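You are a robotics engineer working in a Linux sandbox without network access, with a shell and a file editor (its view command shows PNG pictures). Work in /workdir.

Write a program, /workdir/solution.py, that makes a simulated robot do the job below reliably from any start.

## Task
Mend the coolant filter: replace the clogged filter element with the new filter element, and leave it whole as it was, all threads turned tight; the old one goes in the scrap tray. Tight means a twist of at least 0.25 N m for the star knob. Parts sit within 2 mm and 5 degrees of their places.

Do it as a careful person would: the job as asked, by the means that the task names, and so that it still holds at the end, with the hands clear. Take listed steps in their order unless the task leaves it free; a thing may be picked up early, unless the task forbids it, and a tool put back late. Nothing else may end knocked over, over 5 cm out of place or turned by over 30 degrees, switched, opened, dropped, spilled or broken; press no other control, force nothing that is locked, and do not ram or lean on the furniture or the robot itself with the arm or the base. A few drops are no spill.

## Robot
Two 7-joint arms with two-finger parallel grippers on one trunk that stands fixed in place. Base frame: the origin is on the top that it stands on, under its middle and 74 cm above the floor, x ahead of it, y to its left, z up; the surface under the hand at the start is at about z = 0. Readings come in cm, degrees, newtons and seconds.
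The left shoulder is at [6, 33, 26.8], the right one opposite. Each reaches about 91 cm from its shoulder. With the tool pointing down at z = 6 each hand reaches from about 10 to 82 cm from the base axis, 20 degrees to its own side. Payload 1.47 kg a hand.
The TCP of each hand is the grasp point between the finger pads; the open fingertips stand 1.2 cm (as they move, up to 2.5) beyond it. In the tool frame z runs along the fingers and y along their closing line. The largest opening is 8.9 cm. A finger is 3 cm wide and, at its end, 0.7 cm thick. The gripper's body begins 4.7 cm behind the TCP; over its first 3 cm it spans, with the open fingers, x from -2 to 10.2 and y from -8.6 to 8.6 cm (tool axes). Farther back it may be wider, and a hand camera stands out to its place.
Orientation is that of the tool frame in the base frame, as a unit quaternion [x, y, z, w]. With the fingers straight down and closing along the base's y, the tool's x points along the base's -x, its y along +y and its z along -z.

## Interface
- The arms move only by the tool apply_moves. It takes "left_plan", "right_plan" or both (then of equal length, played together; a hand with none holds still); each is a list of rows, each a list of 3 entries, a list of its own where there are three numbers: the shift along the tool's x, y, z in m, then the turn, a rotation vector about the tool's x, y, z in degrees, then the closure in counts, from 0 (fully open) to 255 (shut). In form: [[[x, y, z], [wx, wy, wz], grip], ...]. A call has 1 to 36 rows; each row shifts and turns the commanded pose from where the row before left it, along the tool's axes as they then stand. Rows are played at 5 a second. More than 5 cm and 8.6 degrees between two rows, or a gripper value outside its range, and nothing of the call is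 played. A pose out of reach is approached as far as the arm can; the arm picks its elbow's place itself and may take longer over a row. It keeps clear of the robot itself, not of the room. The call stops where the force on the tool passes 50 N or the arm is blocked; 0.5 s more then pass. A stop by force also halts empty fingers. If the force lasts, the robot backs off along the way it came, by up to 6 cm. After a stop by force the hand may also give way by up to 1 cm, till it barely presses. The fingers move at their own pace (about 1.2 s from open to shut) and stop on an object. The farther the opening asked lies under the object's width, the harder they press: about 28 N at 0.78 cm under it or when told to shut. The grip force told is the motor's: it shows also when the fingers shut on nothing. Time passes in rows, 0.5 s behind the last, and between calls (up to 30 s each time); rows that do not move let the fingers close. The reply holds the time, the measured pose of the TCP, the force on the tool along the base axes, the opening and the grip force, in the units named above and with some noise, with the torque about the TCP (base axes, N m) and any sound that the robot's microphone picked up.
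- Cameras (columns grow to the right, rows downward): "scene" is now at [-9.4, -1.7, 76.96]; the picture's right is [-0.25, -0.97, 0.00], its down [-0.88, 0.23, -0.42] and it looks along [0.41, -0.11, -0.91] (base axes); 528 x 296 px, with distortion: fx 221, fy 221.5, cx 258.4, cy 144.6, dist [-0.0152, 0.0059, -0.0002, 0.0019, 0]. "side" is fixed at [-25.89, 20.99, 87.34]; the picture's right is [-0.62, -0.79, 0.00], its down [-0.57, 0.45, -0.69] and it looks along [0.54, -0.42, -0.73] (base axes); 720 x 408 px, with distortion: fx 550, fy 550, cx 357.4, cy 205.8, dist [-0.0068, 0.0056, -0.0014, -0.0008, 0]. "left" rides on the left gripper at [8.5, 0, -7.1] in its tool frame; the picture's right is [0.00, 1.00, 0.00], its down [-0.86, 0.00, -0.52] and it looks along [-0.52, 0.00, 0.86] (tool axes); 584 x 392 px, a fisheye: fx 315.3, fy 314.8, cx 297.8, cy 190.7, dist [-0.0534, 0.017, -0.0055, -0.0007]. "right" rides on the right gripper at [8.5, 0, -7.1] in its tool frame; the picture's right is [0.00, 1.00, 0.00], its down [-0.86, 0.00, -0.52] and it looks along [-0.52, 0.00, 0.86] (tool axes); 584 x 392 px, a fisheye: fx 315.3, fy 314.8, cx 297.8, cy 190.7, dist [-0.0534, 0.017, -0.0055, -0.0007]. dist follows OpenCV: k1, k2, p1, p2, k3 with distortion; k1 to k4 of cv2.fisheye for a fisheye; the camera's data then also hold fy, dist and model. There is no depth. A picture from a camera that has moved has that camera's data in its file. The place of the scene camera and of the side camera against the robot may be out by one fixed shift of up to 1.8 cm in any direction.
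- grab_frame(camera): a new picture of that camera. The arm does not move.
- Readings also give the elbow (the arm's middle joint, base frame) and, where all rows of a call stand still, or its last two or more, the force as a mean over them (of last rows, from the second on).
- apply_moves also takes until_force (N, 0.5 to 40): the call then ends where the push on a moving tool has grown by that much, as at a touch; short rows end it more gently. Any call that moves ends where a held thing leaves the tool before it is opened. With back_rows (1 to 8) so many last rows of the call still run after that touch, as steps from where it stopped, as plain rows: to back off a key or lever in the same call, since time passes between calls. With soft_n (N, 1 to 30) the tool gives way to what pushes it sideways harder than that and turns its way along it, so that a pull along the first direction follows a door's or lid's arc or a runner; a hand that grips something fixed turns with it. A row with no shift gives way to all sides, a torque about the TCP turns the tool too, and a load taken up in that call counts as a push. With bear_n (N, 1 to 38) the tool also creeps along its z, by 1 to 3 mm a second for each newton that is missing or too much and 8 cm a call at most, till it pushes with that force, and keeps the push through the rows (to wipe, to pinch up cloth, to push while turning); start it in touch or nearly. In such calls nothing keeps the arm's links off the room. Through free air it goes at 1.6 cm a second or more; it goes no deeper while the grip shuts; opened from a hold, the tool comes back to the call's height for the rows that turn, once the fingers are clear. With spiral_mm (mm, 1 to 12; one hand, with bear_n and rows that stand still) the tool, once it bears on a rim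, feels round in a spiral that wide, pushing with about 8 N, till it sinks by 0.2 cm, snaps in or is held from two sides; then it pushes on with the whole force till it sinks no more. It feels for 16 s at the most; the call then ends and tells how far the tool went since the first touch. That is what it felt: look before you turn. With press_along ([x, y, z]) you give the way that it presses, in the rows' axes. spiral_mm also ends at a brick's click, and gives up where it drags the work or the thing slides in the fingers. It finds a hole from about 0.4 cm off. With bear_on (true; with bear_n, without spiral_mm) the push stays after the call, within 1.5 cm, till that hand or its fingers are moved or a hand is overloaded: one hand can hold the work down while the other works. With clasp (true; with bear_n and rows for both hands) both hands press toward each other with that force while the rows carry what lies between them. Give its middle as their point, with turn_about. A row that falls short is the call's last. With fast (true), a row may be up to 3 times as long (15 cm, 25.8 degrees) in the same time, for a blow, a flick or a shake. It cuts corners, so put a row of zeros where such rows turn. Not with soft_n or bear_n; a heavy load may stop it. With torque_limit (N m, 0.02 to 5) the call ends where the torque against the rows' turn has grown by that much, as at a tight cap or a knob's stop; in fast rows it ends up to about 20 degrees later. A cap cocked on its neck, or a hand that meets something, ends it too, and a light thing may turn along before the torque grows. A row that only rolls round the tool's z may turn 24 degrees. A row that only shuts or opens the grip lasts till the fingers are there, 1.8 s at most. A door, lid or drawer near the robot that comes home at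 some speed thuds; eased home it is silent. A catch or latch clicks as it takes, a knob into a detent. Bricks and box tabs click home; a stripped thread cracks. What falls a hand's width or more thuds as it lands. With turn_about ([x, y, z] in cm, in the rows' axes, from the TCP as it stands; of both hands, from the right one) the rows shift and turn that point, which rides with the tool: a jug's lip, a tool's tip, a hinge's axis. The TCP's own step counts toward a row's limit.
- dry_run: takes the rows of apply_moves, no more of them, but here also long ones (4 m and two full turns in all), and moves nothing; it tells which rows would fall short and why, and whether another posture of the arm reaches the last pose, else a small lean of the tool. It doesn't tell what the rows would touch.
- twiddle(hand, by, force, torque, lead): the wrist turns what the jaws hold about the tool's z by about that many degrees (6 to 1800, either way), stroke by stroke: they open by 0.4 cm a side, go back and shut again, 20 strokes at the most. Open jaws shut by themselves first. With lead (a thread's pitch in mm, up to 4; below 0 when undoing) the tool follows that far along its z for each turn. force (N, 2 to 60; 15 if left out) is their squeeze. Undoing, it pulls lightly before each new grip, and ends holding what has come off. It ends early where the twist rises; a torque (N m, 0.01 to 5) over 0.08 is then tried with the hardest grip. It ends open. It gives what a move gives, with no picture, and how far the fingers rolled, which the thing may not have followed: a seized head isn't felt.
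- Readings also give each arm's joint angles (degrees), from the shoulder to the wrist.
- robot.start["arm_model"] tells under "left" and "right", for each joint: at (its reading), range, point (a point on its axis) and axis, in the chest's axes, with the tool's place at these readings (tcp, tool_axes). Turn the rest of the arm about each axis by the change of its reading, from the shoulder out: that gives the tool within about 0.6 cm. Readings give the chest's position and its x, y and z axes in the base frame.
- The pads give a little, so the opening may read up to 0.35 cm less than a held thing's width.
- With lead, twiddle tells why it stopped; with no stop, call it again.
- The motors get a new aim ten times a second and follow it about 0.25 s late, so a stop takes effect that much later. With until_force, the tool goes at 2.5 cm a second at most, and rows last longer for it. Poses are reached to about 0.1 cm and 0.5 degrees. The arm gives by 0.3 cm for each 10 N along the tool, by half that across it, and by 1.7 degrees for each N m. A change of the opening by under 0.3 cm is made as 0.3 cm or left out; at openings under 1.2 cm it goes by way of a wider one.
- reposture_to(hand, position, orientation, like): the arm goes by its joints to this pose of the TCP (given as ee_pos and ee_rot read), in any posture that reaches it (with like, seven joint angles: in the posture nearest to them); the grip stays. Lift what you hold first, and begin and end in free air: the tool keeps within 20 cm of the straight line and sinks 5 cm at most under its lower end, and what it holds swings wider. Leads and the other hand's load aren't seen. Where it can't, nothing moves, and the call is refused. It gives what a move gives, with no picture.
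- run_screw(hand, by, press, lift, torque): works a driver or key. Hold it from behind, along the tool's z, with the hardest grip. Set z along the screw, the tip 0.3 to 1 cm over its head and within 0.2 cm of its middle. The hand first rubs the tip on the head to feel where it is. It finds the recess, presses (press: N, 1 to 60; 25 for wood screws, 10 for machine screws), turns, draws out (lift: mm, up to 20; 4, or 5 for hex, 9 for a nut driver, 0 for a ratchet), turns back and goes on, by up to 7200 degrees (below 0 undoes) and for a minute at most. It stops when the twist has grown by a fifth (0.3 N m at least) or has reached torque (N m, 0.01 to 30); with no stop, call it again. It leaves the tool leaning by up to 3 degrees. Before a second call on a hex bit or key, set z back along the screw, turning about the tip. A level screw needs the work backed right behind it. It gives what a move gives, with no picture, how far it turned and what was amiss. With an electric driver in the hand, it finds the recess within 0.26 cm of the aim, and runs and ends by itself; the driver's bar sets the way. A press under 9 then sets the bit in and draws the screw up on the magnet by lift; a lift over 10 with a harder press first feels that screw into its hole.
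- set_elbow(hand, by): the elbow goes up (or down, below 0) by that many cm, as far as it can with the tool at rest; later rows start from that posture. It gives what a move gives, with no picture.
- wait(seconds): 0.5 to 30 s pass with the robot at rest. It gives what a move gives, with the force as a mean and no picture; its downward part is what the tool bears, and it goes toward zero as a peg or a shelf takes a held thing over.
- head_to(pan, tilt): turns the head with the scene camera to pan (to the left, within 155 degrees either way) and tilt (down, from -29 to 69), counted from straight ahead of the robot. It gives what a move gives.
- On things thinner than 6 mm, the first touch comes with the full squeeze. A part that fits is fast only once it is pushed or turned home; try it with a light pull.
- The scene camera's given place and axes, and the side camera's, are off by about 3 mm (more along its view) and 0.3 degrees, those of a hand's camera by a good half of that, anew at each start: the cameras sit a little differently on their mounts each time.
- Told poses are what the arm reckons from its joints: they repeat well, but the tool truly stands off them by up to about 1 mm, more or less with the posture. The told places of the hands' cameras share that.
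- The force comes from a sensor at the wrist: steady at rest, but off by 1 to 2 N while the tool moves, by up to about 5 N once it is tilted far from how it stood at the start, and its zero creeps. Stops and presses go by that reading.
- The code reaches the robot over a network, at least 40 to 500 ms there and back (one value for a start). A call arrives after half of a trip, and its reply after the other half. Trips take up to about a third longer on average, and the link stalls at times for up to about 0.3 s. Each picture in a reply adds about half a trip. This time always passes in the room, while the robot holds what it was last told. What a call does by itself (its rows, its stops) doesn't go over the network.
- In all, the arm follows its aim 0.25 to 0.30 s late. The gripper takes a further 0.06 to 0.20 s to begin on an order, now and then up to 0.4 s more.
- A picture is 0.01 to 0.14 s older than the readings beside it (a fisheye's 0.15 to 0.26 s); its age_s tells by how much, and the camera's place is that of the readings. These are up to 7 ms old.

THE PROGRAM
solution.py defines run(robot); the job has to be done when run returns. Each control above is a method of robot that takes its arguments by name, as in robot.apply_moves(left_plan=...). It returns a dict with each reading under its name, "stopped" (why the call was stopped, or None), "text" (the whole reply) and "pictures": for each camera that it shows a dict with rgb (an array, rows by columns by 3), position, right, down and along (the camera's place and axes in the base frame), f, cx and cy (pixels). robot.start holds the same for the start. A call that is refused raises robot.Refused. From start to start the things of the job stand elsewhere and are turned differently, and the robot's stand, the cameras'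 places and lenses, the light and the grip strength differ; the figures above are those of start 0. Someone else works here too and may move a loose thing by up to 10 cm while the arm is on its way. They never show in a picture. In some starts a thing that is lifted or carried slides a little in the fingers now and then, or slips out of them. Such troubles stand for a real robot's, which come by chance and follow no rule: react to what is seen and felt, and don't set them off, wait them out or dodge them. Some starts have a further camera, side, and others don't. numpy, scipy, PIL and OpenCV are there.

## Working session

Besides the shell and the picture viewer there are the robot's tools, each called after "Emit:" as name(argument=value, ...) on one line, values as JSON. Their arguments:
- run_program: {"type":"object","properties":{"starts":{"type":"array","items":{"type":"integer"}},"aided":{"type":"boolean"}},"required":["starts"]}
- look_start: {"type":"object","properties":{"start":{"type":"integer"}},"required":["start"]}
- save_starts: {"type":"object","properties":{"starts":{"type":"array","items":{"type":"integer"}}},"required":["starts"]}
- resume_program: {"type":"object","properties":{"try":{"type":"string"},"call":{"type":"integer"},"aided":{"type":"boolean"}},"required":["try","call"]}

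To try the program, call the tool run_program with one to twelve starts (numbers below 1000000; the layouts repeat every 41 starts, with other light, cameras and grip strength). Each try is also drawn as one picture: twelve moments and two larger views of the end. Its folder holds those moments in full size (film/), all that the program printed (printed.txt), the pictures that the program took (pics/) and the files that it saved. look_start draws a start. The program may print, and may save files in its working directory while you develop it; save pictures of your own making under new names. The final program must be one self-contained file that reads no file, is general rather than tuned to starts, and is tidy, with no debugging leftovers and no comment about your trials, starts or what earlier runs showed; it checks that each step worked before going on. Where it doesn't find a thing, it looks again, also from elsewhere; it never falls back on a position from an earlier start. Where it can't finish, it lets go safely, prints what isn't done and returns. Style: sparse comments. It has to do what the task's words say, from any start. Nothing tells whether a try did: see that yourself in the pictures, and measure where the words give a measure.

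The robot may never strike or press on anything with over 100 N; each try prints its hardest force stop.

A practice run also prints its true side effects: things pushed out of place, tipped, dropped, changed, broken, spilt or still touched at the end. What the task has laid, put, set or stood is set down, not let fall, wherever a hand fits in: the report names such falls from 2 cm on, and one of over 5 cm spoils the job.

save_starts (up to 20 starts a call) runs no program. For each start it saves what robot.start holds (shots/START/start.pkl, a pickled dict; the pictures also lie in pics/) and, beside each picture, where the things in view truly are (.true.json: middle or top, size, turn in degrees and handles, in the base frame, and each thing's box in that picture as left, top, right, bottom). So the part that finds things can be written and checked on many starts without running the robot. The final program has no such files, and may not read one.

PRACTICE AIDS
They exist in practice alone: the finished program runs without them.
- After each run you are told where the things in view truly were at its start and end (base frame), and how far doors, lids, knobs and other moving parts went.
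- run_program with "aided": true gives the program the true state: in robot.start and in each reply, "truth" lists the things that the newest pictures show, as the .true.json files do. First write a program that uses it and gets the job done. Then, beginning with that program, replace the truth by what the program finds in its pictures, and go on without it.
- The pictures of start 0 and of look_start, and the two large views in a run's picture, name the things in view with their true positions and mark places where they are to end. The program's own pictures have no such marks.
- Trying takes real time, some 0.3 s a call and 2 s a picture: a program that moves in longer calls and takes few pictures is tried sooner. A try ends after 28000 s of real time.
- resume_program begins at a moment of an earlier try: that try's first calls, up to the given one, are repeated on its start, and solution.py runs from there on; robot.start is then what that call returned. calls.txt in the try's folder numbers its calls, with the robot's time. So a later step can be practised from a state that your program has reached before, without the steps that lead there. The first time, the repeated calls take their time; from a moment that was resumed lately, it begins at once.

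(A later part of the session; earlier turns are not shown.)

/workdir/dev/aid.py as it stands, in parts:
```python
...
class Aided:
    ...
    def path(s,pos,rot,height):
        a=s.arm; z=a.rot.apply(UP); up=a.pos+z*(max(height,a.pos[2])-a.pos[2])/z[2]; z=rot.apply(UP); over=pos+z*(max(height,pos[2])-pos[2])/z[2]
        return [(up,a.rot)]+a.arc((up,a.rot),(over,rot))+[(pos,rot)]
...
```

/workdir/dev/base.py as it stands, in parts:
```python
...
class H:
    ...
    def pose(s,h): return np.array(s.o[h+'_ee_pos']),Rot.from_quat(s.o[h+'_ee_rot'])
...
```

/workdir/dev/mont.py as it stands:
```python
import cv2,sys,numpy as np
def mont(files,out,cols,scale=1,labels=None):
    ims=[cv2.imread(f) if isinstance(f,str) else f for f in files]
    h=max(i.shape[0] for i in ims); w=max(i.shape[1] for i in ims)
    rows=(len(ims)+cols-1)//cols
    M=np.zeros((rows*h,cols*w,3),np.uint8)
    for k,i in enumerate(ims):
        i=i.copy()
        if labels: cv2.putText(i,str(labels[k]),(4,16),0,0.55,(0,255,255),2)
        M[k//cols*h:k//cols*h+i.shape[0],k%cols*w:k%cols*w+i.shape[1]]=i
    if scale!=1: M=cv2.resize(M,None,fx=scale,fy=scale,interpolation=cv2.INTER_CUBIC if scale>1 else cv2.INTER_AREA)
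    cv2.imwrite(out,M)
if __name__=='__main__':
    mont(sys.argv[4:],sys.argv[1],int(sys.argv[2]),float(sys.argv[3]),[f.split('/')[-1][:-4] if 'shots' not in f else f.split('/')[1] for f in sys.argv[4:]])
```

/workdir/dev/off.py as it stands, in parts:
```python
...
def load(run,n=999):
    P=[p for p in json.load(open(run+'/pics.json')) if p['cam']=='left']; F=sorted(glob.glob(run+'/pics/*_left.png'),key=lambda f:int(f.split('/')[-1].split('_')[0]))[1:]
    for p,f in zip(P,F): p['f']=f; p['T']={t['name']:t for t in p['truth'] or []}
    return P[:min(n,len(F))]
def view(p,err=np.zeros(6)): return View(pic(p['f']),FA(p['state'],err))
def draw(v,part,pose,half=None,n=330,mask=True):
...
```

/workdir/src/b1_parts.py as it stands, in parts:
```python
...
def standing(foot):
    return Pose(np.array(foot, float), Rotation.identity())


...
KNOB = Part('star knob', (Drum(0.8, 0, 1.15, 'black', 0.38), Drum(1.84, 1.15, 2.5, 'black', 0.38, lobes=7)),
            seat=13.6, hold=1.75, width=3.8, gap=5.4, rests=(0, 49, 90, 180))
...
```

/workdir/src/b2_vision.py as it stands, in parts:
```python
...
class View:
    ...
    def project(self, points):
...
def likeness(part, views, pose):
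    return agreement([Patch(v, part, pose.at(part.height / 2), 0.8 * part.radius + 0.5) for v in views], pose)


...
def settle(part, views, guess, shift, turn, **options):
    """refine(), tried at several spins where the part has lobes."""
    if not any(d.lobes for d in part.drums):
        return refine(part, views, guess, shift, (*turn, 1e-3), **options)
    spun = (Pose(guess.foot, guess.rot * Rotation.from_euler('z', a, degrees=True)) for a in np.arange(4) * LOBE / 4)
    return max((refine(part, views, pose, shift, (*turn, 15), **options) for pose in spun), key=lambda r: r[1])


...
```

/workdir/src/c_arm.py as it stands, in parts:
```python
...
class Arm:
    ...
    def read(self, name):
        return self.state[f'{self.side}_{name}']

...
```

Emit:
run_program(starts=[1,4,6,7,9,16,20,22,28,36,39,43], aided=true)

```text
start 1: the program ran to its end; ended at 926 s after 542 calls; force stops 0; side effects: filter clogged was dropped, not set down; picture: runs/017_start1/film.png
truly, at the start (base frame, cm): new filter element middle [15.2, -21.6, 3.2], turned -31.0 degrees; filter bowl middle [29.5, -10.5, 8.1], turned -90.0 degrees; sealing collar middle [29.5, -10.5, 13.2], turned -90.0 degrees; star knob middle [29.5, -10.5, 14.8], turned -90.0 degrees; filter scrap top [32.8, -31.0, 0.4], turned -97.0 degrees; white air tube middle [38.5, -52.3, 0.4]; scrap tray middle [32.8, -31.0, 1.5], turned -97.0 degrees; white plug middle [24.1, -52.5, 0.6], turned -90.0 degrees; red air tube middle [38.5, -57.8, 0.4]; leaflet middle [60.8, -18.1, 13.3], turned -80.0 degrees; red plug middle [24.1, -58.0, 0.6], turned -90.0 degrees; white plug middle [52.9, -52.5, 0.6], turned -90.0 degrees; yellow air tube middle [38.5, -63.3, 0.4]
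truly, at the end (base frame, cm): new filter element middle [29.5, -10.5, 7.3], turned -13.0 degrees; filter bowl middle [29.5, -10.5, 8.1], turned -80.0 degrees; sealing collar middle [29.5, -10.5, 13.2], turned -65.0 degrees; star knob middle [29.5, -10.5, 14.8], turned 46.0 degrees; clogged filter element middle [30.8, -31.0, 2.6], turned -8.0 degrees; filter scrap top [32.8, -31.1, 0.4], turned -96.0 degrees; scrap tray middle [32.8, -31.1, 1.5], turned -96.0 degrees; leaflet middle [60.8, -18.1, 13.3], turned -80.0 degrees; white plug middle [24.1, -52.5, 0.6], turned -90.0 degrees
Trying again: the left arm was stopped on its way
Trying again: the left arm was stopped on its way
Trying again: the left arm was stopped on its way
Trying again: the left arm was stopped on its way
The filter has its new element, and the knob is tight.

start 4: the program ran to its end; ended at 946 s after 496 calls; force stops 0; side effects: filter clogged was dropped, not set down; picture: runs/017_start4/film.png
truly, at the start (base frame, cm): new filter element middle [4.9, -16.0, 3.2], turned -105.0 degrees; filter bowl middle [19.5, -0.5, 8.1], turned -90.0 degrees; sealing collar middle [19.5, -0.5, 13.2], turned -90.0 degrees; star knob middle [19.5, -0.5, 14.8], turned -90.0 degrees; filter scrap top [28.2, -19.8, 0.4], turned -105.0 degrees; leaflet middle [50.4, -15.7, 13.3], turned -99.0 degrees; white plug middle [42.9, -42.5, 0.6], turned -90.0 degrees; red plug middle [42.9, -48.0, 0.6], turned -90.0 degrees; yellow plug middle [42.9, -53.5, 0.6], turned -90.0 degrees; red air tube middle [28.5, -47.8, 0.4]; white air tube middle [28.5, -42.3, 0.4]; tube chart middle [57.3, -69.5, 13.3], turned -90.0 degrees; scrap tray middle [28.2, -19.8, 1.5], turned -105.0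 degrees; yellow air tube middle [28.5, -53.3, 0.4]; white plug middle [14.1, -42.5, 0.6], turned -90.0 degrees; red plug middle [14.1, -48.0, 0.6], turned -90.0 degrees
truly, at the end (base frame, cm): new filter element middle [19.5, -0.5, 7.3], turned -6.0 degrees; filter bowl middle [19.5, -0.5, 8.1], turned 11.0 degrees; sealing collar middle [25.0, 1.8, 0.4], turned -48.0 degrees; star knob middle [32.9, -5.9, 1.5], turned 105.0 degrees; clogged filter element middle [29.8, -19.4, 3.6], turned -86.0 degrees; filter scrap top [28.2, -19.8, 0.4], turned -105.0 degrees; leaflet middle [50.4, -15.7, 13.3], turned -99.0 degrees; scrap tray middle [28.2, -19.8, 1.5], turned -105.0 degrees
ng
Trying again: sealing collar: the fingers met something
Trying again: sealing collar: the fingers met something
Trying again: sealing collar: the fingers met something
Trying again: sealing collar: the fingers met something
Trying again: sealing collar: the fingers met something
Trying again: sealing collar: the fingers met something
Stopped: the sealing collar could not be brought to its place
Not done: fit the sealing collar; fit the star knob; check that the clogged element is in the tray

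start 6: the program ran to its end; ended at 807 s after 425 calls; force stops 0; side effects: none; picture: runs/017_start6/film.png
truly, at the start (base frame, cm): new filter element middle [6.9, -16.0, 3.2], turned -37.0 degrees; filter bowl middle [19.5, -0.5, 8.1], turned -90.0 degrees; sealing collar middle [19.5, -0.5, 13.2], turned -90.0 degrees; star knob middle [19.5, -0.5, 14.8], turned -90.0 degrees; filter scrap top [25.4, -19.5, 0.4], turned -118.0 degrees; leaflet middle [51.2, 4.3, 13.3], turned -77.0 degrees; red plug middle [42.9, -48.0, 0.6], turned -90.0 degrees; yellow plug middle [42.9, -53.5, 0.6], turned -90.0 degrees; white plug middle [42.9, -42.5, 0.6], turned -90.0 degrees; red air tube middle [28.5, -47.8, 0.4]; yellow air tube middle [28.5, -53.3, 0.4]; white air tube middle [28.5, -42.3, 0.4]; tube chart middle [57.3, -69.5, 13.3], turned -90.0 degrees; red plug middle [14.1, -48.0, 0.6], turned -90.0 degrees; yellow plug middle [14.1, -53.5, 0.6], turned -90.0 degrees; white plug middle [14.1, -42.5, 0.6], turned -90.0 degrees
truly, at the end (base frame, cm): new filter element middle [19.5, -0.5, 7.3], turned -47.0 degrees; filter bowl middle [19.5, -0.5, 8.1], turned -89.0 degrees; sealing collar middle [19.5, -0.5, 13.2], turned -92.0 degrees; star knob middle [19.5, -0.5, 14.8], turned -30.0 degrees; clogged filter element middle [25.5, -20.0, 3.6], turned -92.0 degrees; filter scrap top [25.4, -19.6, 0.4], turned -118.0 degrees; scrap tray middle [25.4, -19.6, 1.5], turned -118.0 degrees; white air tube middle [28.5, -42.3, 0.4]; white plug middle [14.1, -42.5, 0.6], turned -90.0 degrees; white plug middle [42.9, -42.5, 0.6], turned -90.0 degrees; red air tube middle [28.5, -47.8, 0.4]; leaflet middle [53.1, 4.3, 13.3], turned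 -76.0 degrees; red plug middle [14.1, -48.0, 0.6], turned -90.0 degrees; red plug middle [42.9, -48.0, 0.6], turned -90.0 degrees
Trying again: the left arm was stopped on its way
Trying again: the left arm was stopped on its way
Trying again: the left arm was stopped on its way
Trying again: the left arm was stopped on its way
The filter has its new element, and the knob is tight.

start 7: the program ran to its end; ended at 868 s after 477 calls; force stops 0; side effects: none; picture: runs/017_start7/film.png
truly, at the start (base frame, cm): new filter element middle [2.0, -14.9, 3.2], turned -62.0 degrees; filter bowl middle [19.5, -0.5, 8.1], turned -90.0 degrees; sealing collar middle [19.5, -0.5, 13.2], turned -90.0 degrees; star knob middle [19.5, -0.5, 14.8], turned -90.0 degrees; filter scrap top [19.6, -17.8, 0.4], turned -73.0 degrees; white plug middle [42.9, -42.5, 0.6], turned -90.0 degrees; red plug middle [42.9, -48.0, 0.6], turned -90.0 degrees; yellow plug middle [42.9, -53.5, 0.6], turned -90.0 degrees; leaflet middle [49.7, -12.6, 13.3], turned -97.0 degrees; white air tube middle [28.5, -42.3, 0.4]; red air tube middle [28.5, -47.8, 0.4]; yellow air tube middle [28.5, -53.3, 0.4]; tube chart middle [57.3, -69.5, 13.3], turned -90.0 degrees; white plug middle [14.1, -42.5, 0.6], turned -90.0 degrees; red plug middle [14.1, -48.0, 0.6], turned -90.0 degrees; yellow plug middle [14.1, -53.5, 0.6], turned -90.0 degrees
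truly, at the end (base frame, cm): new filter element middle [19.5, -0.6, 7.3], turned -30.0 degrees; filter bowl middle [19.5, -0.5, 8.1], turned -85.0 degrees; sealing collar middle [19.5, -0.5, 13.2], turned -91.0 degrees; star knob middle [19.5, -0.5, 14.8], turned -63.0 degrees; clogged filter element middle [19.5, -18.0, 3.6], turned -97.0 degrees; filter scrap top [19.6, -17.9, 0.4], turned -73.0 degrees; scrap tray middle [19.6, -17.9, 1.5], turned -73.0 degrees; leaflet middle [49.7, -12.6, 13.3], turned -97.0 degrees; white plug middle [14.1, -42.5, 0.6], turned -90.0 degrees; white air tube middle [28.5, -42.3, 0.4]; red plug middle [14.1, -48.0, 0.6], turned -90.0 degrees; red air tube middle [28.5, -47.8, 0.4]; white plug middle [42.9, -42.5, 0.6], turned -90.0 degrees
Trying again: the left arm was stopped on its way
Trying again: the left arm was stopped on its way
Trying again: the left arm was stopped on its way
Trying again: the left arm was stopped on its way
The filter has its new element, and the knob is tight.

start 9: the program ran to its end; ended at 1306 s after 757 calls; force stops 0; side effects: none; picture: runs/017_start9/film.png
truly, at the start (base frame, cm): new filter element middle [19.1, -15.3, 3.2], turned -169.0 degrees; filter bowl middle [29.5, -10.5, 8.1], turned -90.0 degrees; sealing collar middle [29.5, -10.5, 13.2], turned -90.0 degrees; star knob middle [29.5, -10.5, 14.8], turned -90.0 degrees; filter scrap top [31.7, -29.3, 0.4], turned -93.0 degrees; leaflet middle [58.5, -14.9, 13.3], turned -76.0 degrees; white plug middle [24.1, -52.5, 0.6], turned -90.0 degrees; white air tube middle [38.5, -52.3, 0.4]; red plug middle [24.1, -58.0, 0.6], turned -90.0 degrees; red air tube middle [38.5, -57.8, 0.4]; scrap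 tray middle [31.7, -29.3, 1.5], turned -93.0 degrees; yellow plug middle [24.1, -63.5, 0.6], turned -90.0 degrees; yellow air tube middle [38.5, -63.3, 0.4]; white plug middle [52.9, -52.5, 0.6], turned -90.0 degrees; red plug middle [52.9, -58.0, 0.6], turned -90.0 degrees
truly, at the end (base frame, cm): new filter element middle [29.5, -10.6, 7.3], turned -156.0 degrees; filter bowl middle [29.5, -10.5, 8.1], turned 174.0 degrees; sealing collar middle [29.5, -10.5, 13.2], turned -20.0 degrees; star knob middle [30.3, -1.4, 1.3], turned 52.0 degrees; clogged filter element middle [31.9, -29.6, 3.6], turned -95.0 degrees; filter scrap top [31.8, -29.4, 0.4], turned -93.0 degrees; leaflet middle [58.5, -14.9, 13.3], turned -76.0 degrees; scrap tray middle [31.8, -29.4, 1.5], turned -93.0 degrees
 be
Trying again: the left arm was stopped on its way
Trying again: the star knob is not where it seemed to be
Trying again: the left arm was stopped on its way
Trying again: the left arm was stopped on its way
Trying again: the left arm was stopped on its way
Trying again: the star knob is not where it seemed to be
Trying again: the left arm was stopped on its way
Stopped: the star knob could not be brought to its place
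Not done: fit the star knob; check that the clogged element is in the tray

start 16: the program ran to its end; ended at 428 s after 187 calls; force stops 0; side effects: filter knob on the floor; picture: runs/017_start16/film.png
truly, at the start (base frame, cm): new filter element middle [8.0, -8.2, 3.2], turned 127.0 degrees; filter bowl middle [24.5, -5.5, 8.1], turned -90.0 degrees; sealing collar middle [24.5, -5.5, 13.2], turned -90.0 degrees; star knob middle [24.5, -5.5, 14.8], turned -90.0 degrees; filter scrap top [31.0, -22.0, 0.4], turned -103.0 degrees; leaflet middle [57.3, -11.4, 13.3], turned -78.0 degrees; white air tube middle [33.5, -47.3, 0.4]; red air tube middle [33.5, -52.8, 0.4]; yellow air tube middle [33.5, -58.3, 0.4]; white plug middle [47.9, -47.5, 0.6], turned -90.0 degrees; red plug middle [47.9, -53.0, 0.6], turned -90.0 degrees; scrap tray middle [31.0, -22.0, 1.5], turned -103.0 degrees; yellow plug middle [47.9, -58.5, 0.6], turned -90.0 degrees; white plug middle [19.1, -47.5, 0.6], turned -90.0 degrees; red plug middle [19.1, -53.0, 0.6], turned -90.0 degrees; yellow plug middle [19.1, -58.5, 0.6], turned -90.0 degrees
truly, at the end (base frame, cm): new filter element middle [8.0, -8.2, 3.2], turned 127.0 degrees; filter bowl middle [24.5, -5.5, 8.1], turned -90.0 degrees; sealing collar middle [24.5, -5.5, 13.2], turned -90.0 degrees; star knob middle [-26.3, 11.5, -72.7], turned 53.0 degrees; filter scrap top [31.0, -22.0, 0.4], turned -103.0 degrees; scrap tray middle [31.0, -22.0, 1.5], turned -103.0 degrees; leaflet middle [57.3, -11.4, 13.3], turned -78.0 degrees
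 left arm was stopped on its way
Trying again: the left arm was stopped on its way
Trying again: the left arm was stopped on its way
Trying again: the left arm was stopped on its way
Trying again: the left arm was stopped on its way
Trying again: the left arm was stopped on its way
Trying again: the left arm was stopped on its way
Stopped: the star knob could not be brought to its place
Not done: take off the star knob; take off the sealing collar; take off the filter bowl; take off the element

start 20: the program ran to its end; ended at 702 s after 401 calls; force stops 0; side effects: none; picture: runs/017_start20/film.png
truly, at the start (base frame, cm): new filter element middle [40.3, -18.0, 3.2], turned 116.0 degrees; filter bowl middle [29.5, -10.5, 8.1], turned -90.0 degrees; sealing collar middle [29.5, -10.5, 13.2], turned -90.0 degrees; star knob middle [29.5, -10.5, 14.8], turned -90.0 degrees; filter scrap top [26.8, -31.4, 0.4], turned -109.0 degrees; white plug middle [24.1, -52.5, 0.6], turned -90.0 degrees; scrap tray middle [26.8, -31.4, 1.5], turned -109.0 degrees; white air tube middle [38.5, -52.3, 0.4]; red plug middle [24.1, -58.0, 0.6], turned -90.0 degrees; red air tube middle [38.5, -57.8, 0.4]; yellow plug middle [24.1, -63.5, 0.6], turned -90.0 degrees; yellow air tube middle [38.5, -63.3, 0.4]
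truly, at the end (base frame, cm): new filter element middle [29.5, -10.5, 7.3], turned -17.0 degrees; element retainer middle [38.1, 1.0, 1.4], turned -40.0 degrees; filter bowl middle [18.9, -17.0, 4.7], turned -104.0 degrees; sealing collar middle [42.0, -7.1, 0.4], turned -70.0 degrees; star knob middle [53.9, 11.4, 1.3], turned -56.0 degrees; clogged filter element middle [26.9, -31.6, 3.6], turned -100.0 degrees; filter scrap top [26.8, -31.5, 0.4], turned -109.0 degrees; leaflet middle [68.1, -16.9, 13.3], turned -91.0 degrees
m was stopped on its way
Trying again: the left arm was stopped on its way
Trying again: the left arm was stopped on its way
Trying again: the left arm was stopped on its way
Trying again: the left arm was stopped on its way
Trying again: the left arm was stopped on its way
Trying again: the left arm was stopped on its way
Stopped: the element retainer could not be brought to its place
Not done: fit the element retainer; fit the filter bowl; fit the sealing collar; fit the star knob; check that

start 22: the program ran to its end; ended at 820 s after 452 calls; force stops 0; side effects: none; picture: runs/017_start22/film.png
truly, at the start (base frame, cm): new filter element middle [5.7, -8.5, 3.2], turned 156.0 degrees; filter bowl middle [17.7, -4.2, 8.1], turned -45.0 degrees; sealing collar middle [17.7, -4.2, 13.2], turned -45.0 degrees; star knob middle [17.7, -4.2, 14.8], turned -45.0 degrees; filter scrap top [30.5, -17.3, 0.4], turned -74.0 degrees; leaflet middle [45.1, 15.4, 13.3], turned -61.0 degrees; white plug middle [43.6, -37.8, 0.6], turned -45.0 degrees; red plug middle [47.5, -41.6, 0.6], turned -45.0 degrees; yellow plug middle [51.3, -45.5, 0.6], turned -45.0 degrees
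truly, at the end (base frame, cm): new filter element middle [17.6, -4.2, 7.3], turned 174.0 degrees; filter bowl middle [17.7, -4.2, 8.1], turned 160.0 degrees; sealing collar middle [17.7, -4.2, 13.2], turned -51.0 degrees; star knob middle [17.7, -4.2, 14.8], turned 91.0 degrees; clogged filter element middle [30.7, -17.4, 3.6], turned -36.0 degrees; filter scrap top [30.4, -17.6, 0.4], turned -73.0 degrees; scrap tray middle [30.4, -17.6, 1.5], turned -73.0 degrees; white plug middle [43.6, -37.8, 0.6], turned -45.0 degrees; white air tube middle [53.6, -27.4, 0.4]; leaflet middle [45.3, 15.6, 13.3], turned -60.0 degrees; red plug middle [47.5, -41.6, 0.6], turned -45.0 degrees; red air tube middle [57.5, -31.3, 0.4]; white plug middle [63.9, -17.4, 0.6], turned -45.0 degrees
Trying again: the left arm was stopped on its way
Trying again: the left arm was stopped on its way
Trying again: the left arm was stopped on its way
The filter has its new element, and the knob is tight.

start 28: the program ran to its end; ended at 874 s after 559 calls; force stops 0; side effects: none; picture: runs/017_start28/film.png
truly, at the start (base frame, cm): new filter element middle [15.8, 2.4, 3.2], turned 171.0 degrees; filter bowl middle [24.5, -5.5, 8.1], turned -90.0 degrees; sealing collar middle [24.5, -5.5, 13.2], turned -90.0 degrees; star knob middle [24.5, -5.5, 14.8], turned -90.0 degrees; filter scrap top [33.2, -24.5, 0.4], turned -74.0 degrees; leaflet middle [55.3, -10.9, 13.3], turned -81.0 degrees; scrap tray middle [33.2, -24.5, 1.5], turned -74.0 degrees; white air tube middle [33.5, -47.3, 0.4]; white plug middle [47.9, -47.5, 0.6], turned -90.0 degrees; red air tube middle [33.5, -52.8, 0.4]; white plug middle [19.1, -47.5, 0.6], turned -90.0 degrees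; red plug middle [47.9, -53.0, 0.6], turned -90.0 degrees; yellow air tube middle [33.5, -58.3, 0.4]; red plug middle [19.1, -53.0, 0.6], turned -90.0 degrees; yellow plug middle [47.9, -58.5, 0.6], turned -90.0 degrees; yellow plug middle [19.1, -58.5, 0.6], turned -90.0 degrees
truly, at the end (base frame, cm): new filter element middle [24.5, -5.5, 7.3], turned 163.0 degrees; filter bowl middle [24.5, -5.5, 8.1], turned -90.0 degrees; sealing collar middle [24.5, -5.5, 13.2], turned 159.0 degrees; star knob middle [15.5, -13.2, 1.5], turned -77.0 degrees; clogged filter element middle [33.5, -25.0, 3.6], turned -90.0 degrees; filter scrap top [33.2, -24.6, 0.4], turned -74.0 degrees; scrap tray middle [33.2, -24.6, 1.5], turned -74.0 degrees; white plug middle [19.1, -47.5, 0.6], turned -90.0 degrees; red plug middle [19.1, -53.0, 0.6], turned -90.0 degrees; white air tube middle [33.5, -47.3, 0.4]
Trying again: the left arm was stopped on its way
Trying again: the left arm was stopped on its way
Trying again: the left arm was stopped on its way
Trying again: the left arm was stopped on its way
Stopped: cannot find the star knob
Not done: fit the star knob; check that the clogged element is in the tray

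start 36: the program ran to its end; ended at 822 s after 507 calls; force stops 1, the hardest at 50 N; side effects: filter clogged was dropped, not set down; picture: runs/017_start36/film.png
truly, at the start (base frame, cm): new filter element middle [5.9, -9.6, 3.2], turned 167.0 degrees; filter bowl middle [19.5, -0.5, 8.1], turned -90.0 degrees; sealing collar middle [19.5, -0.5, 13.2], turned -90.0 degrees; star knob middle [19.5, -0.5, 14.8], turned -90.0 degrees; filter scrap top [29.3, -19.9, 0.4], turned -53.0 degrees; leaflet middle [54.0, -6.5, 13.3], turned -92.0 degrees; white air tube middle [28.5, -42.3, 0.4]; red air tube middle [28.5, -47.8, 0.4]; white plug middle [42.9, -42.5, 0.6], turned -90.0 degrees; red plug middle [42.9, -48.0, 0.6], turned -90.0 degrees; scrap tray middle [29.3, -19.9, 1.5], turned -53.0 degrees; yellow air tube middle [28.5, -53.3, 0.4]; yellow plug middle [42.9, -53.5, 0.6], turned -90.0 degrees; white plug middle [14.1, -42.5, 0.6], turned -90.0 degrees; red plug middle [14.1, -48.0, 0.6], turned -90.0 degrees; yellow plug middle [14.1, -53.5, 0.6], turned -90.0 degrees
truly, at the end (base frame, cm): new filter element middle [8.5, -4.2, 2.2], turned -61.0 degrees; element retainer middle [16.0, -14.1, 1.0], turned -100.0 degrees; filter bowl middle [36.0, -1.1, 4.7], turned -161.0 degrees; sealing collar middle [31.0, 6.2, 0.4], turned -70.0 degrees; star knob middle [27.7, -4.5, 1.5], turned -89.0 degrees; clogged filter element middle [27.3, -22.2, 2.5], turned 36.0 degrees; filter scrap top [29.3, -19.9, 0.4], turned -53.0 degrees; scrap tray middle [29.3, -19.9, 1.5], turned -53.0 degrees
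f reach
Trying again: the new filter element is out of reach
Trying again: the new filter element is out of reach
Trying again: the new filter element is out of reach
Trying again: the new filter element is out of reach
Trying again: the new filter element is out of reach
Trying again: the left arm was stopped on its way
Stopped: the new filter element could not be brought to its place
Not done: fit the new filter element; fit the element retainer; fit the filter bowl; fit the sealing collar; f

start 39: the program ran to its end; ended at 1125 s after 687 calls; force stops 0; side effects: none; picture: runs/017_start39/film.png
truly, at the start (base frame, cm): new filter element middle [31.6, -25.6, 3.2], turned 142.0 degrees; filter bowl middle [29.5, -10.5, 8.1], turned -90.0 degrees; sealing collar middle [29.5, -10.5, 13.2], turned -90.0 degrees; star knob middle [29.5, -10.5, 14.8], turned -90.0 degrees; filter scrap top [15.0, -5.9, 0.4], turned -17.0 degrees; leaflet middle [58.0, -22.9, 13.3], turned -88.0 degrees; white air tube middle [38.5, -52.3, 0.4]; white plug middle [24.1, -52.5, 0.6], turned -90.0 degrees; red air tube middle [38.5, -57.8, 0.4]; red plug middle [24.1, -58.0, 0.6], turned -90.0 degrees; white plug middle [52.9, -52.5, 0.6], turned -90.0 degrees; yellow air tube middle [38.5, -63.3, 0.4]; red plug middle [52.9, -58.0, 0.6], turned -90.0 degrees
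truly, at the end (base frame, cm): new filter element middle [29.5, -10.5, 7.3], turned -92.0 degrees; filter bowl middle [29.5, -10.5, 8.1], turned -90.0 degrees; sealing collar middle [29.5, -10.5, 13.2], turned -86.0 degrees; star knob middle [29.5, -10.5, 14.8], turned -156.0 degrees; clogged filter element middle [14.5, -5.5, 3.6], turned -106.0 degrees; filter scrap top [15.0, -6.0, 0.4], turned -17.0 degrees; scrap tray middle [15.0, -6.0, 1.5], turned -17.0 degrees
Trying again: the left arm was stopped on its way
Trying again: the left arm was stopped on its way
Trying again: the left arm was stopped on its way
Trying again: new filter element: the fingers met something
Trying again: the left arm was stopped on its way
The filter has its new element, and the knob is tight.

start 43: the program ran to its end; ended at 651 s after 242 calls; force stops 0; side effects: none; picture: runs/017_start43/film.png
truly, at the start (base frame, cm): new filter element middle [10.6, 55.0, 3.2], turned 61.0 degrees; filter bowl middle [29.5, 49.5, 8.1], turned -90.0 degrees; sealing collar middle [29.5, 49.5, 13.2], turned -90.0 degrees; star knob middle [29.5, 49.5, 14.8], turned -90.0 degrees; filter scrap top [22.3, 27.9, 0.4], turned -123.0 degrees; red plug middle [24.1, 2.0, 0.6], turned -90.0 degrees; red air tube middle [38.5, 2.2, 0.4]; white plug middle [24.1, 7.5, 0.6], turned -90.0 degrees; white air tube middle [38.5, 7.7, 0.4]; yellow plug middle [24.1, -3.5, 0.6], turned -90.0 degrees; yellow air tube middle [38.5, -3.3, 0.4]; red plug middle [52.9, 2.0, 0.6], turned -90.0 degrees; white plug middle [52.9, 7.5, 0.6], turned -90.0 degrees; yellow plug middle [52.9, -3.5, 0.6], turned -90.0 degrees; scrap tray middle [22.3, 27.9, 1.5], turned -123.0 degrees
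truly, at the end (base frame, cm): new filter element middle [10.6, 55.0, 3.2], turned 61.0 degrees; filter bowl middle [29.5, 49.5, 8.1], turned -90.0 degrees; sealing collar middle [29.5, 49.5, 13.2], turned -90.0 degrees; star knob middle [29.5, 49.5, 14.8], turned -90.0 degrees; filter scrap top [22.3, 27.9, 0.4], turned -123.0 degrees; leaflet middle [60.9, 46.7, 13.3], turned -93.0 degrees; scrap tray middle [22.3, 27.9, 1.5], turned -123.0 degrees
tar knob is out of reach
Trying again: the star knob is out of reach
Trying again: the star knob is out of reach
Trying again: the star knob is out of reach
Trying again: the star knob is out of reach
Trying again: the star knob is out of reach
Trying again: the star knob is out of reach
Trying again: the star knob is out of reach
Stopped: the star knob could not be brought to its place
Not done: take off the star knob; take off the sealing collar; take off the filter bowl; take off the element
```

```bash
cd /workdir; for s in 1 4 6 7 9 16 20 22 28 36 39 43; do echo "$s: $(tail -n 1 runs/017_start$s/notes.txt | cut -c1-30) $(grep -h 'DROP' runs/017_start$s/notes.txt | cut -d' ' -f1,4-6 | tr '\n' ' ') | $(grep -v ' dry ' runs/017_start$s/log.txt | grep -v set_e | grep -c 'out of reach') oor $(grep -c 'leant\|blocked' runs/017_start$s/log.txt) blk"; done; echo; head -c 1500 runs/017_start43/notes.txt; grep -v '^#' runs/017_start43/log.txt | head -60 | tail -32 | cut -c1-200 | grep -v PIC | head -14
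```

```text
1: [542 t926] END real 1856 {'app [101 sealing collar at [135 filter bowl at [190 clogged filter element [361 filter bowl at  | 0 oor 0 blk
4: [496 t946] END real 1800 {'app [82 star knob at [178 clogged filter element [273 filter bowl at [356 sealing collar at  | 0 oor 0 blk
6: [425 t807] END real 1651 {'app [81 star knob at [110 sealing collar at [142 filter bowl at [241 element retainer at  | 0 oor 0 blk
7: [477 t868] END real 1750 {'app [81 star knob at [116 sealing collar at [214 new filter element [276 element retainer at  | 0 oor 0 blk
9: [757 t1306] END real 2520 {'ap [81 star knob at [116 sealing collar at [249 filter bowl at [341 sealing collar at  | 0 oor 8 blk
16: [187 t428] END real 886 {'appl [81 star knob at  | 0 oor 9 blk
20: [401 t702] END real 1438 {'app [81 star knob at [195 new filter element [278 element retainer at  | 0 oor 5 blk
22: [452 t820] END real 1685 {'app [101 sealing collar at [155 element retainer at [254 filter bowl at  | 0 oor 0 blk
28: [559 t874] END real 1910 {'app [79 star knob at [253 element retainer at [335 sealing collar at  | 2 oor 0 blk
36: [507 t822] END real 1792 {'app [81 star knob at [116 sealing collar at [191 clogged filter element [235 new filter element  | 0 oor 0 blk
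39: [687 t1125] END real 2348 {'ap [81 star knob at [156 element retainer at [210 new filter element [370 element retainer at  | 0 oor 0 blk
43: [242 t651] END real 1342 {'app  | 0 oor 0 blk

[0 t0] STEP 0 find the filter, the tray and the new element  real 0
[0 t0] drops planned {1, 2, 4, 7}
[24 t43] axis [29.5  49.48  0.  ] err [ 0.   -0.02] cam [-0.11  0.13 -0.4 ] [-0.24 -0.05 -0.04]
[24 t43] tray [22.   27.48  0.4 ] [22.3, 27.9, 1.5]
[24 t43] STEP 1 take off the star knob  real 84
[30 t61]   confirm star knob False [29.5  49.48 14.85] err [ 0.   -0.02  0.05] tilt 0/0
[51 t112]   inspect star knob [27.28 55.17  1.25] -> None truth ([29.5, 49.5, 14.8], 0)
[57 t130]   inspect star knob [31.55 43.82  2.24] -> None truth ([29.5, 49.5, 14.8], 0)
[75 t170]   inspect star knob [32.14 54.96  1.84] -> [31.98 54.97  2.11] err [  2.48   5.47 -12.69] tilt 95/0
[75 t170] seek star knob [31.98 54.97  2.11] err [  2.48   5.47 -12.69] tilt 95/0
Trying again: the star knob is out of reach
[93 t221]   inspect star knob [31.84 54.96  1.25] -> [31.96 54.98  2.1 ] err [  2.46   5.48 -12.7 ] tilt 95/0
[93 t221] seek star knob [31.96 54.98  2.1 ] err [  2.46   5.48 -12.7 ] tilt 95/0
Trying again: the star knob is out of reach
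[115 t284]   inspect star knob [31.82 54.97  1.25] -> [31.97 55.02  2.03] err [  2.47   5.52 -12.77] tilt 95/0
[115 t284] seek star knob [31.97 55.02  2.03] err [  2.47   5.52 -12.77] tilt 95/0
Trying again: the star knob is out of reach
[133 t338]   inspect star knob [31.41 54.92  1.45] -> [31.94 55.06  1.87] err [  2.44   5.56 -12.93] tilt 95/0
[133 t338] seek star knob [31.94 55.06  1.87] err [  2.44   5.56 -12.93] tilt 95/0
Trying again: the star knob is out40 attempt<survey<seek<grasp apply l  t 79.1 [29.49, 49.49, 29.99] F [-0.04, 0.0, -0.24] Tz 0.0 w 8.87 0.0 J [-74, -44, 28, 137, 19, 84, 99] 
42 raise_elbow<choose<inspect<seek set_e l {'by': 20} t 100.6 [29.48, 49.49, 29.99] F [0.0, 0.3, -0.6] Tz -0.01 w 8.87 0.0 J [-57, -40, 16, 138, 10, 81, 109] left hand out of reach, approached as far 
44 attempt<inspect<seek<grasp apply l  t 103.0 [26.25, 55.17, 19.97] F [-0.3, 0.67, -0.8] Tz 0.0 w 8.87 0.0 J [-66, -34, 17, 151, 11, 62, 124] 
47 attempt<inspect<seek<grasp apply l  t 107.4 [27.27, 56.13, 20.05] F [-0.22, 0.11, -0.59] Tz -0.02 w 8.87 0.2 J [-48, -30, 0, 149, 0, 60, 44] 
50 attempt<inspect<seek<grasp apply l  t 111.9 [28.32, 55.24, 20.02] F [-0.3, 0.11, -0.34] Tz 0.0 w 8.87 0.1 J [-30, -30, -14, 149, -8, 61, -37] 
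53 attempt<inspect<seek<grasp apply l  t 121.6 [31.85, 44.77, 20.08] F [-0.28, -0.23, -0.54] Tz -0.01 w 8.87 0.1 J [-35, -37, 10, 153, 7, 63, 37] 
56 attempt<inspect<seek<grasp apply l  t 129.9 [35.41, 53.07, 19.99] F [-0.28, 0.14, -0.73] Tz -0.01 w 8.87 0.0 J [-12, -22, -20, 142, -9, 59, -139] 
59 attempt<survey<seek<grasp apply l  t 137.4 [19.18, 64.19, 30.03] F [-0.59, 0.02, -0.49] Tz -0.01 w 8.87 0.1 J [-36, -31, -25, 130, -13, 78, -108] 
62 attempt<survey<seek<grasp apply l  t 143.5 [19.19, 64.23, 30.06] F [-0.17, 0.17, -0.61] Tz -0.01 w 8.87 0.1 J [-60, -28, -6, 131, -3, 76, 3] 
65 attempt<survey<seek<grasp apply l  t 148.6 [19.15, 64.23, 30.06] F [-0.21, 0.14, -0.52] Tz -0.01 w 8.87 0.0 J [-84, -29, 13, 131, 7, 77, 113] 
68 attempt<inspect<seek<grasp apply l  t 158.3 [31.15, 55.06, 19.97] F [0.16, 0.11, -0.67] Tz -0.01 w 8.87 0.1 J [-72, -28, 28, 145, 14, 61, 122] 
71 attempt<inspect<seek<grasp apply l  t 162.9 [32.27, 55.98, 20.0] F [-0.2, 0.12, -0.73] Tz -0.01 w 8.87 0.0 J [-55, -22, 13, 143, 6, 59, 38] 
74 attempt<inspect<seek<grasp apply l  t 169.9 [32.09, 53.93, 19.99] F [-0.24, 0.1, -0.5] Tz -0.01 w 8.87 0.0 J [-24, -25, -13, 146, -7, 60, -128] 
77 attempt<survey<seek<one apply l  t 178.4 [31.88, 54.99, 30.01] F [-0.42, -0.19, -0.19] Tz 0.0 w 8.87 0.1 J [-28, -28, -10, 131, -4, 77, -116] 
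```

```bash
cd /workdir && cat > dev/k4.py <<'E'
import sys; sys.path.insert(0,'dev')
exec(open('dev/off.py').read())
ims=[];ms=[]
for run,ns in (('017_start43',(30,35,38)),('016_start18',(None,))):
  P=load('runs/'+run)
  for n in ns:
    p=[p for p in P if (p['n']==n if n else 'confirm' in p['label'])][0]; v=view(p,np.array(p['err']))
    g=standing([29.5,49.48,13.6]); pose,q=settle(KNOB,[v],g,(.04,.04,.4),(.01,.01))
    print(run,p['n'],round(likeness(KNOB,[v],g),2),pose.foot,round(q,2))
    ims.append(draw(v,KNOB,pose,4.5,n=280))
    rgb=v.rgb; v.rgb=np.dstack([v.maps['black']]*3)*255; ms.append(draw(v,KNOB,pose,4.5,n=280))
    px=v.project(np.array([[29.5+1.2,49.48,16.1],[29.5,49.48+1.2,16.1],[29.5-1.2,49.48,16.1]])).astype(int)
    log=np.log(cv2.GaussianBlur(rgb,(0,0),1.5)+4); u,w,l=log[...,0]-log[...,1],log[...,2]-log[...,1],log.mean(-1); gr=(u<-.1)&(w<-.08)&(w>-.5)&(l>3.4)
    print(gr.sum(),[np.median(c[gr]).round(2) for c in (u,w,l)],[np.array([c[y,x]-np.median(c[gr]) for c in (u,w,l)]) for x,y in px])
cv2.imwrite('my_k.png',np.vstack([np.hstack(ims),np.hstack(ms)]))
E
python3 dev/k4.py
```

```text
017_start43 30 0.22 [29.54 49.47 13.62] 0.59
0 [np.float32(nan), np.float32(nan), np.float32(nan)] [array([nan, nan, nan], dtype=float32), array([nan, nan, nan], dtype=float32), array([nan, nan, nan], dtype=float32)]
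017_start43 35 0.23 [29.51 49.48 13.59] 0.72
0 [np.float32(nan), np.float32(nan), np.float32(nan)] [array([nan, nan, nan], dtype=float32), array([nan, nan, nan], dtype=float32), array([nan, nan, nan], dtype=float32)]
017_start43 38 0.28 [29.5  49.47 13.51] 0.74
42 [np.float32(-0.32), np.float32(-0.17), np.float32(4.32)] [array([ 0.33,  0.4 , -0.27], dtype=float32), array([ 0.34,  0.41, -0.25], dtype=float32), array([ 0.33,  0.4 , -0.18], dtype=float32)]
016_start18 27 0.81 [29.52 49.48 13.67] 0.66
131281 [np.float32(-0.2), np.float32(-0.24), np.float32(4.59)] [array([ 0.21,  0.14, -0.92], dtype=float32), array([ 0.2 ,  0.13, -1.13], dtype=float32), array([ 0.21,  0.14, -0.92], dtype=float32)]
numpy/_core/fromnumeric.py:3860: RuntimeWarning: Mean of empty slice.
  return _methods._mean(a, axis=axis, dtype=dtype,
numpy/_core/_methods.py:144: RuntimeWarning: invalid value encountered in divide
  ret = ret.dtype.type(ret / rcount)
```

View /workdir/my_k.png

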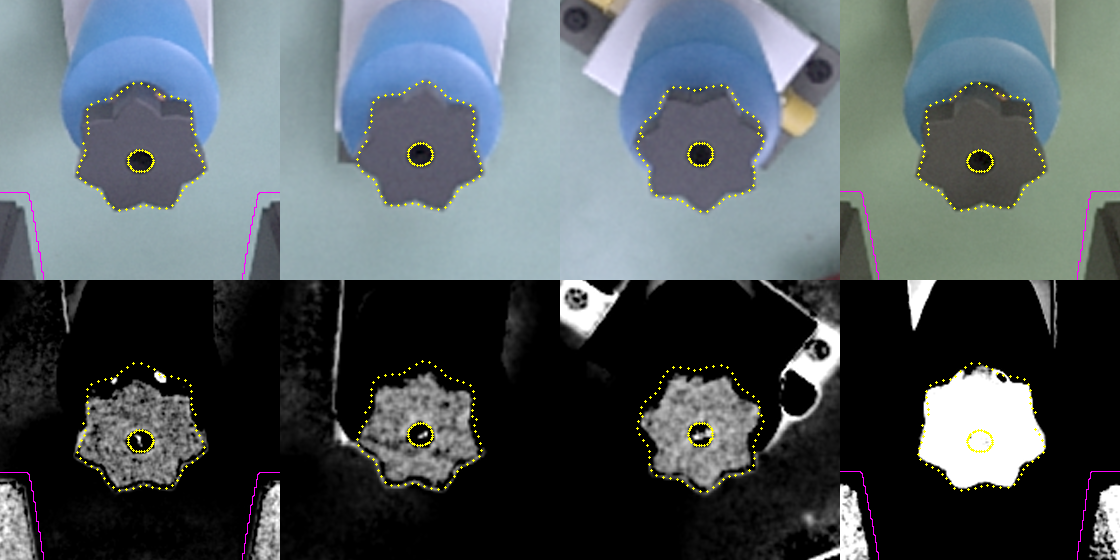

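Emit:
save_starts(starts=[41,42,43,44,45,46,47,48,49,50,51,52,53,54,55,56,57,58,59,60])

```text
shots/41: start.pkl, pics/000_scene.true.json, pics/000_right.true.json, pics/000_left.true.json, pics/000_side.true.json
shots/42: start.pkl, pics/000_scene.true.json, pics/000_right.true.json, pics/000_left.true.json, pics/000_side.true.json
shots/43: start.pkl, pics/000_scene.true.json, pics/000_right.true.json, pics/000_left.true.json, pics/000_side.true.json
shots/44: start.pkl, pics/000_scene.true.json, pics/000_right.true.json, pics/000_left.true.json, pics/000_side.true.json
shots/45: start.pkl, pics/000_scene.true.json, pics/000_right.true.json, pics/000_left.true.json, pics/000_side.true.json
shots/46: start.pkl, pics/000_scene.true.json, pics/000_right.true.json, pics/000_left.true.json, pics/000_side.true.json
shots/47: start.pkl, pics/000_scene.true.json, pics/000_right.true.json, pics/000_left.true.json, pics/000_side.true.json
shots/48: start.pkl, pics/000_scene.true.json, pics/000_right.true.json, pics/000_left.true.json, pics/000_side.true.json
shots/49: start.pkl, pics/000_scene.true.json, pics/000_right.true.json, pics/000_left.true.json, pics/000_side.true.json
shots/50: start.pkl, pics/000_scene.true.json, pics/000_right.true.json, pics/000_left.true.json, pics/000_side.true.json
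shots/51: start.pkl, pics/000_scene.true.json, pics/000_right.true.json, pics/000_left.true.json, pics/000_side.true.json
shots/52: start.pkl, pics/000_scene.true.json, pics/000_right.true.json, pics/000_left.true.json, pics/000_side.true.json
shots/53: start.pkl, pics/000_scene.true.json, pics/000_right.true.json, pics/000_left.true.json, pics/000_side.true.json
shots/54: start.pkl, pics/000_scene.true.json, pics/000_right.true.json, pics/000_left.true.json, pics/000_side.true.json
shots/55: start.pkl, pics/000_scene.true.json, pics/000_right.true.json, pics/000_left.true.json, pics/000_side.true.json
shots/56: start.pkl, pics/000_scene.true.json, pics/000_right.true.json, pics/000_left.true.json, pics/000_side.true.json
shots/57: start.pkl, pics/000_scene.true.json, pics/000_right.true.json, pics/000_left.true.json, pics/000_side.true.json
shots/58: start.pkl, pics/000_scene.true.json, pics/000_right.true.json, pics/000_left.true.json, pics/000_side.true.json
shots/59: start.pkl, pics/000_scene.true.json, pics/000_right.true.json, pics/000_left.true.json, pics/000_side.true.json
shots/60: start.pkl, pics/000_scene.true.json, pics/000_right.true.json, pics/000_left.true.json, pics/000_side.true.json
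```

Emit:
save_starts(starts=[61,62,63,64,65,66,67,68,69,70,71,72,73,74,75,76,77,78,79,80])

```text
shots/61: start.pkl, pics/000_scene.true.json, pics/000_right.true.json, pics/000_left.true.json, pics/000_side.true.json
shots/62: start.pkl, pics/000_scene.true.json, pics/000_right.true.json, pics/000_left.true.json, pics/000_side.true.json
shots/63: start.pkl, pics/000_scene.true.json, pics/000_right.true.json, pics/000_left.true.json, pics/000_side.true.json
shots/64: start.pkl, pics/000_scene.true.json, pics/000_right.true.json, pics/000_left.true.json, pics/000_side.true.json
shots/65: start.pkl, pics/000_scene.true.json, pics/000_right.true.json, pics/000_left.true.json, pics/000_side.true.json
shots/66: start.pkl, pics/000_scene.true.json, pics/000_right.true.json, pics/000_left.true.json, pics/000_side.true.json
shots/67: start.pkl, pics/000_scene.true.json, pics/000_right.true.json, pics/000_left.true.json, pics/000_side.true.json
shots/68: start.pkl, pics/000_scene.true.json, pics/000_right.true.json, pics/000_left.true.json, pics/000_side.true.json
shots/69: start.pkl, pics/000_scene.true.json, pics/000_right.true.json, pics/000_left.true.json, pics/000_side.true.json
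shots/70: start.pkl, pics/000_scene.true.json, pics/000_right.true.json, pics/000_left.true.json, pics/000_side.true.json
shots/71: start.pkl, pics/000_scene.true.json, pics/000_right.true.json, pics/000_left.true.json, pics/000_side.true.json
shots/72: start.pkl, pics/000_scene.true.json, pics/000_right.true.json, pics/000_left.true.json, pics/000_side.true.json
shots/73: start.pkl, pics/000_scene.true.json, pics/000_right.true.json, pics/000_left.true.json, pics/000_side.true.json
shots/74: start.pkl, pics/000_scene.true.json, pics/000_right.true.json, pics/000_left.true.json, pics/000_side.true.json
shots/75: start.pkl, pics/000_scene.true.json, pics/000_right.true.json, pics/000_left.true.json, pics/000_side.true.json
shots/76: start.pkl, pics/000_scene.true.json, pics/000_right.true.json, pics/000_left.true.json, pics/000_side.true.json
shots/77: start.pkl, pics/000_scene.true.json, pics/000_right.true.json, pics/000_left.true.json, pics/000_side.true.json
shots/78: start.pkl, pics/000_scene.true.json, pics/000_right.true.json, pics/000_left.true.json, pics/000_side.true.json
shots/79: start.pkl, pics/000_scene.true.json, pics/000_right.true.json, pics/000_left.true.json, pics/000_side.true.json
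shots/80: start.pkl, pics/000_scene.true.json, pics/000_right.true.json, pics/000_left.true.json, pics/000_side.true.json
```

Emit:
save_starts(starts=[82,83,84,85,86,87,88,89,90,91,92,93,94,95,96,97,98,99,100,101])

```text
shots/82: start.pkl, pics/000_scene.true.json, pics/000_right.true.json, pics/000_left.true.json, pics/000_side.true.json
shots/83: start.pkl, pics/000_scene.true.json, pics/000_right.true.json, pics/000_left.true.json, pics/000_side.true.json
shots/84: start.pkl, pics/000_scene.true.json, pics/000_right.true.json, pics/000_left.true.json, pics/000_side.true.json
shots/85: start.pkl, pics/000_scene.true.json, pics/000_right.true.json, pics/000_left.true.json, pics/000_side.true.json
shots/86: start.pkl, pics/000_scene.true.json, pics/000_right.true.json, pics/000_left.true.json, pics/000_side.true.json
shots/87: start.pkl, pics/000_scene.true.json, pics/000_right.true.json, pics/000_left.true.json, pics/000_side.true.json
shots/88: start.pkl, pics/000_scene.true.json, pics/000_right.true.json, pics/000_left.true.json, pics/000_side.true.json
shots/89: start.pkl, pics/000_scene.true.json, pics/000_right.true.json, pics/000_left.true.json, pics/000_side.true.json
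shots/90: start.pkl, pics/000_scene.true.json, pics/000_right.true.json, pics/000_left.true.json, pics/000_side.true.json
shots/91: start.pkl, pics/000_scene.true.json, pics/000_right.true.json, pics/000_left.true.json, pics/000_side.true.json
shots/92: start.pkl, pics/000_scene.true.json, pics/000_right.true.json, pics/000_left.true.json, pics/000_side.true.json
shots/93: start.pkl, pics/000_scene.true.json, pics/000_right.true.json, pics/000_left.true.json, pics/000_side.true.json
shots/94: start.pkl, pics/000_scene.true.json, pics/000_right.true.json, pics/000_left.true.json, pics/000_side.true.json
shots/95: start.pkl, pics/000_scene.true.json, pics/000_right.true.json, pics/000_left.true.json, pics/000_side.true.json
shots/96: start.pkl, pics/000_scene.true.json, pics/000_right.true.json, pics/000_left.true.json, pics/000_side.true.json
shots/97: start.pkl, pics/000_scene.true.json, pics/000_right.true.json, pics/000_left.true.json, pics/000_side.true.json
shots/98: start.pkl, pics/000_scene.true.json, pics/000_right.true.json, pics/000_left.true.json, pics/000_side.true.json
shots/99: start.pkl, pics/000_scene.true.json, pics/000_right.true.json, pics/000_left.true.json, pics/000_side.true.json
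shots/100: start.pkl, pics/000_scene.true.json, pics/000_right.true.json, pics/000_left.true.json, pics/000_side.true.json
shots/101: start.pkl, pics/000_scene.true.json, pics/000_right.true.json, pics/000_left.true.json, pics/000_side.true.json
```

Emit:
save_starts(starts=[102,103,104,105,106,107,108,109,110,111,112,113,114,115,116,117,118,119,120,121])

```text
shots/102: start.pkl, pics/000_scene.true.json, pics/000_right.true.json, pics/000_left.true.json, pics/000_side.true.json
shots/103: start.pkl, pics/000_scene.true.json, pics/000_right.true.json, pics/000_left.true.json, pics/000_side.true.json
shots/104: start.pkl, pics/000_scene.true.json, pics/000_right.true.json, pics/000_left.true.json, pics/000_side.true.json
shots/105: start.pkl, pics/000_scene.true.json, pics/000_right.true.json, pics/000_left.true.json, pics/000_side.true.json
shots/106: start.pkl, pics/000_scene.true.json, pics/000_right.true.json, pics/000_left.true.json, pics/000_side.true.json
shots/107: start.pkl, pics/000_scene.true.json, pics/000_right.true.json, pics/000_left.true.json, pics/000_side.true.json
shots/108: start.pkl, pics/000_scene.true.json, pics/000_right.true.json, pics/000_left.true.json, pics/000_side.true.json
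shots/109: start.pkl, pics/000_scene.true.json, pics/000_right.true.json, pics/000_left.true.json, pics/000_side.true.json
shots/110: start.pkl, pics/000_scene.true.json, pics/000_right.true.json, pics/000_left.true.json, pics/000_side.true.json
shots/111: start.pkl, pics/000_scene.true.json, pics/000_right.true.json, pics/000_left.true.json, pics/000_side.true.json
shots/112: start.pkl, pics/000_scene.true.json, pics/000_right.true.json, pics/000_left.true.json, pics/000_side.true.json
shots/113: start.pkl, pics/000_scene.true.json, pics/000_right.true.json, pics/000_left.true.json, pics/000_side.true.json
shots/114: start.pkl, pics/000_scene.true.json, pics/000_right.true.json, pics/000_left.true.json, pics/000_side.true.json
shots/115: start.pkl, pics/000_scene.true.json, pics/000_right.true.json, pics/000_left.true.json, pics/000_side.true.json
shots/116: start.pkl, pics/000_scene.true.json, pics/000_right.true.json, pics/000_left.true.json, pics/000_side.true.json
shots/117: start.pkl, pics/000_scene.true.json, pics/000_right.true.json, pics/000_left.true.json, pics/000_side.true.json
shots/118: start.pkl, pics/000_scene.true.json, pics/000_right.true.json, pics/000_left.true.json, pics/000_side.true.json
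shots/119: start.pkl, pics/000_scene.true.json, pics/000_right.true.json, pics/000_left.true.json, pics/000_side.true.json
shots/120: start.pkl, pics/000_scene.true.json, pics/000_right.true.json, pics/000_left.true.json, pics/000_side.true.json
shots/121: start.pkl, pics/000_scene.true.json, pics/000_right.true.json, pics/000_left.true.json, pics/000_side.true.json
```

```bash
cd /workdir && cat > dev/wb.py <<'E'
import glob,cv2,numpy as np
def ref(rgb):
    log=np.log(cv2.GaussianBlur(rgb,(0,0),0.6)+4); u,v,light=log[...,0]-log[...,1],log[...,2]-log[...,1],log.mean(-1)
    green=-(u+v)/2; ok=(abs(u-v)<0.5)&(light>3.4)&(green>0.05)&(green<0.45)
    sel=ok&(green>np.percentile(green[ok],90)-0.07) if ok.sum()>2000 else ok
    old=(u<-.1)&(v<-.08)&(v>-.5)&(light>3.4)
    return [np.median(c[sel]) for c in (u,v,light)],sel.mean(),[np.median(c[old]) if old.sum()>2000 else np.nan for c in (u,v,light)],sel
if __name__=='__main__':
  for cam in ('left','scene','side'):
    rows=[]
    for f in glob.glob(f'shots/*/pics/000_{cam}.png'):
        r,s,o,_=ref(cv2.imread(f)[...,::-1].astype(np.float32)); rows.append([int(f.split('/')[1]),*r,s,*o])
    R=np.array(rows); np.set_printoptions(precision=2,suppress=True,linewidth=200)
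    print(cam,len(R),'u v light share; green; warm  pct 0,5,50,95,100'); print(np.percentile(np.c_[R[:,1:5],-(R[:,1]+R[:,2])/2,R[:,1]-R[:,2]],[0,5,50,95,100],axis=0).T)
    d=np.abs(R[:,1:3]-R[:,5:7]).max(1); bad=~(d<0.03); print('differs',bad.sum(),R[bad][:,0].astype(int))
    if cam=='left':
        w=R[:,1]-R[:,2]; g=-(R[:,1]+R[:,2])/2
        pick=[*R[np.argsort(w)[[0,1,2,-1,-2]],0],*R[np.argsort(g)[[0,1,-1]],0],*R[np.argsort(R[:,3])[[0,1,-1,-2]],0]]; print(pick and [int(p) for p in pick])
        from mont import mont
        mont([f'shots/{int(n)}/pics/000_left.png' for n in pick],'my_k.png',4,0.45)
E
cd /workdir && PYTHONPATH=dev python3 dev/wb.py
```

```text
Traceback (most recent call last):
  File "/workdir/dev/wb.py", line 1, in <module>
    import glob,cv2,numpy as np
ModuleNotFoundError: No module named 'cv2'
```

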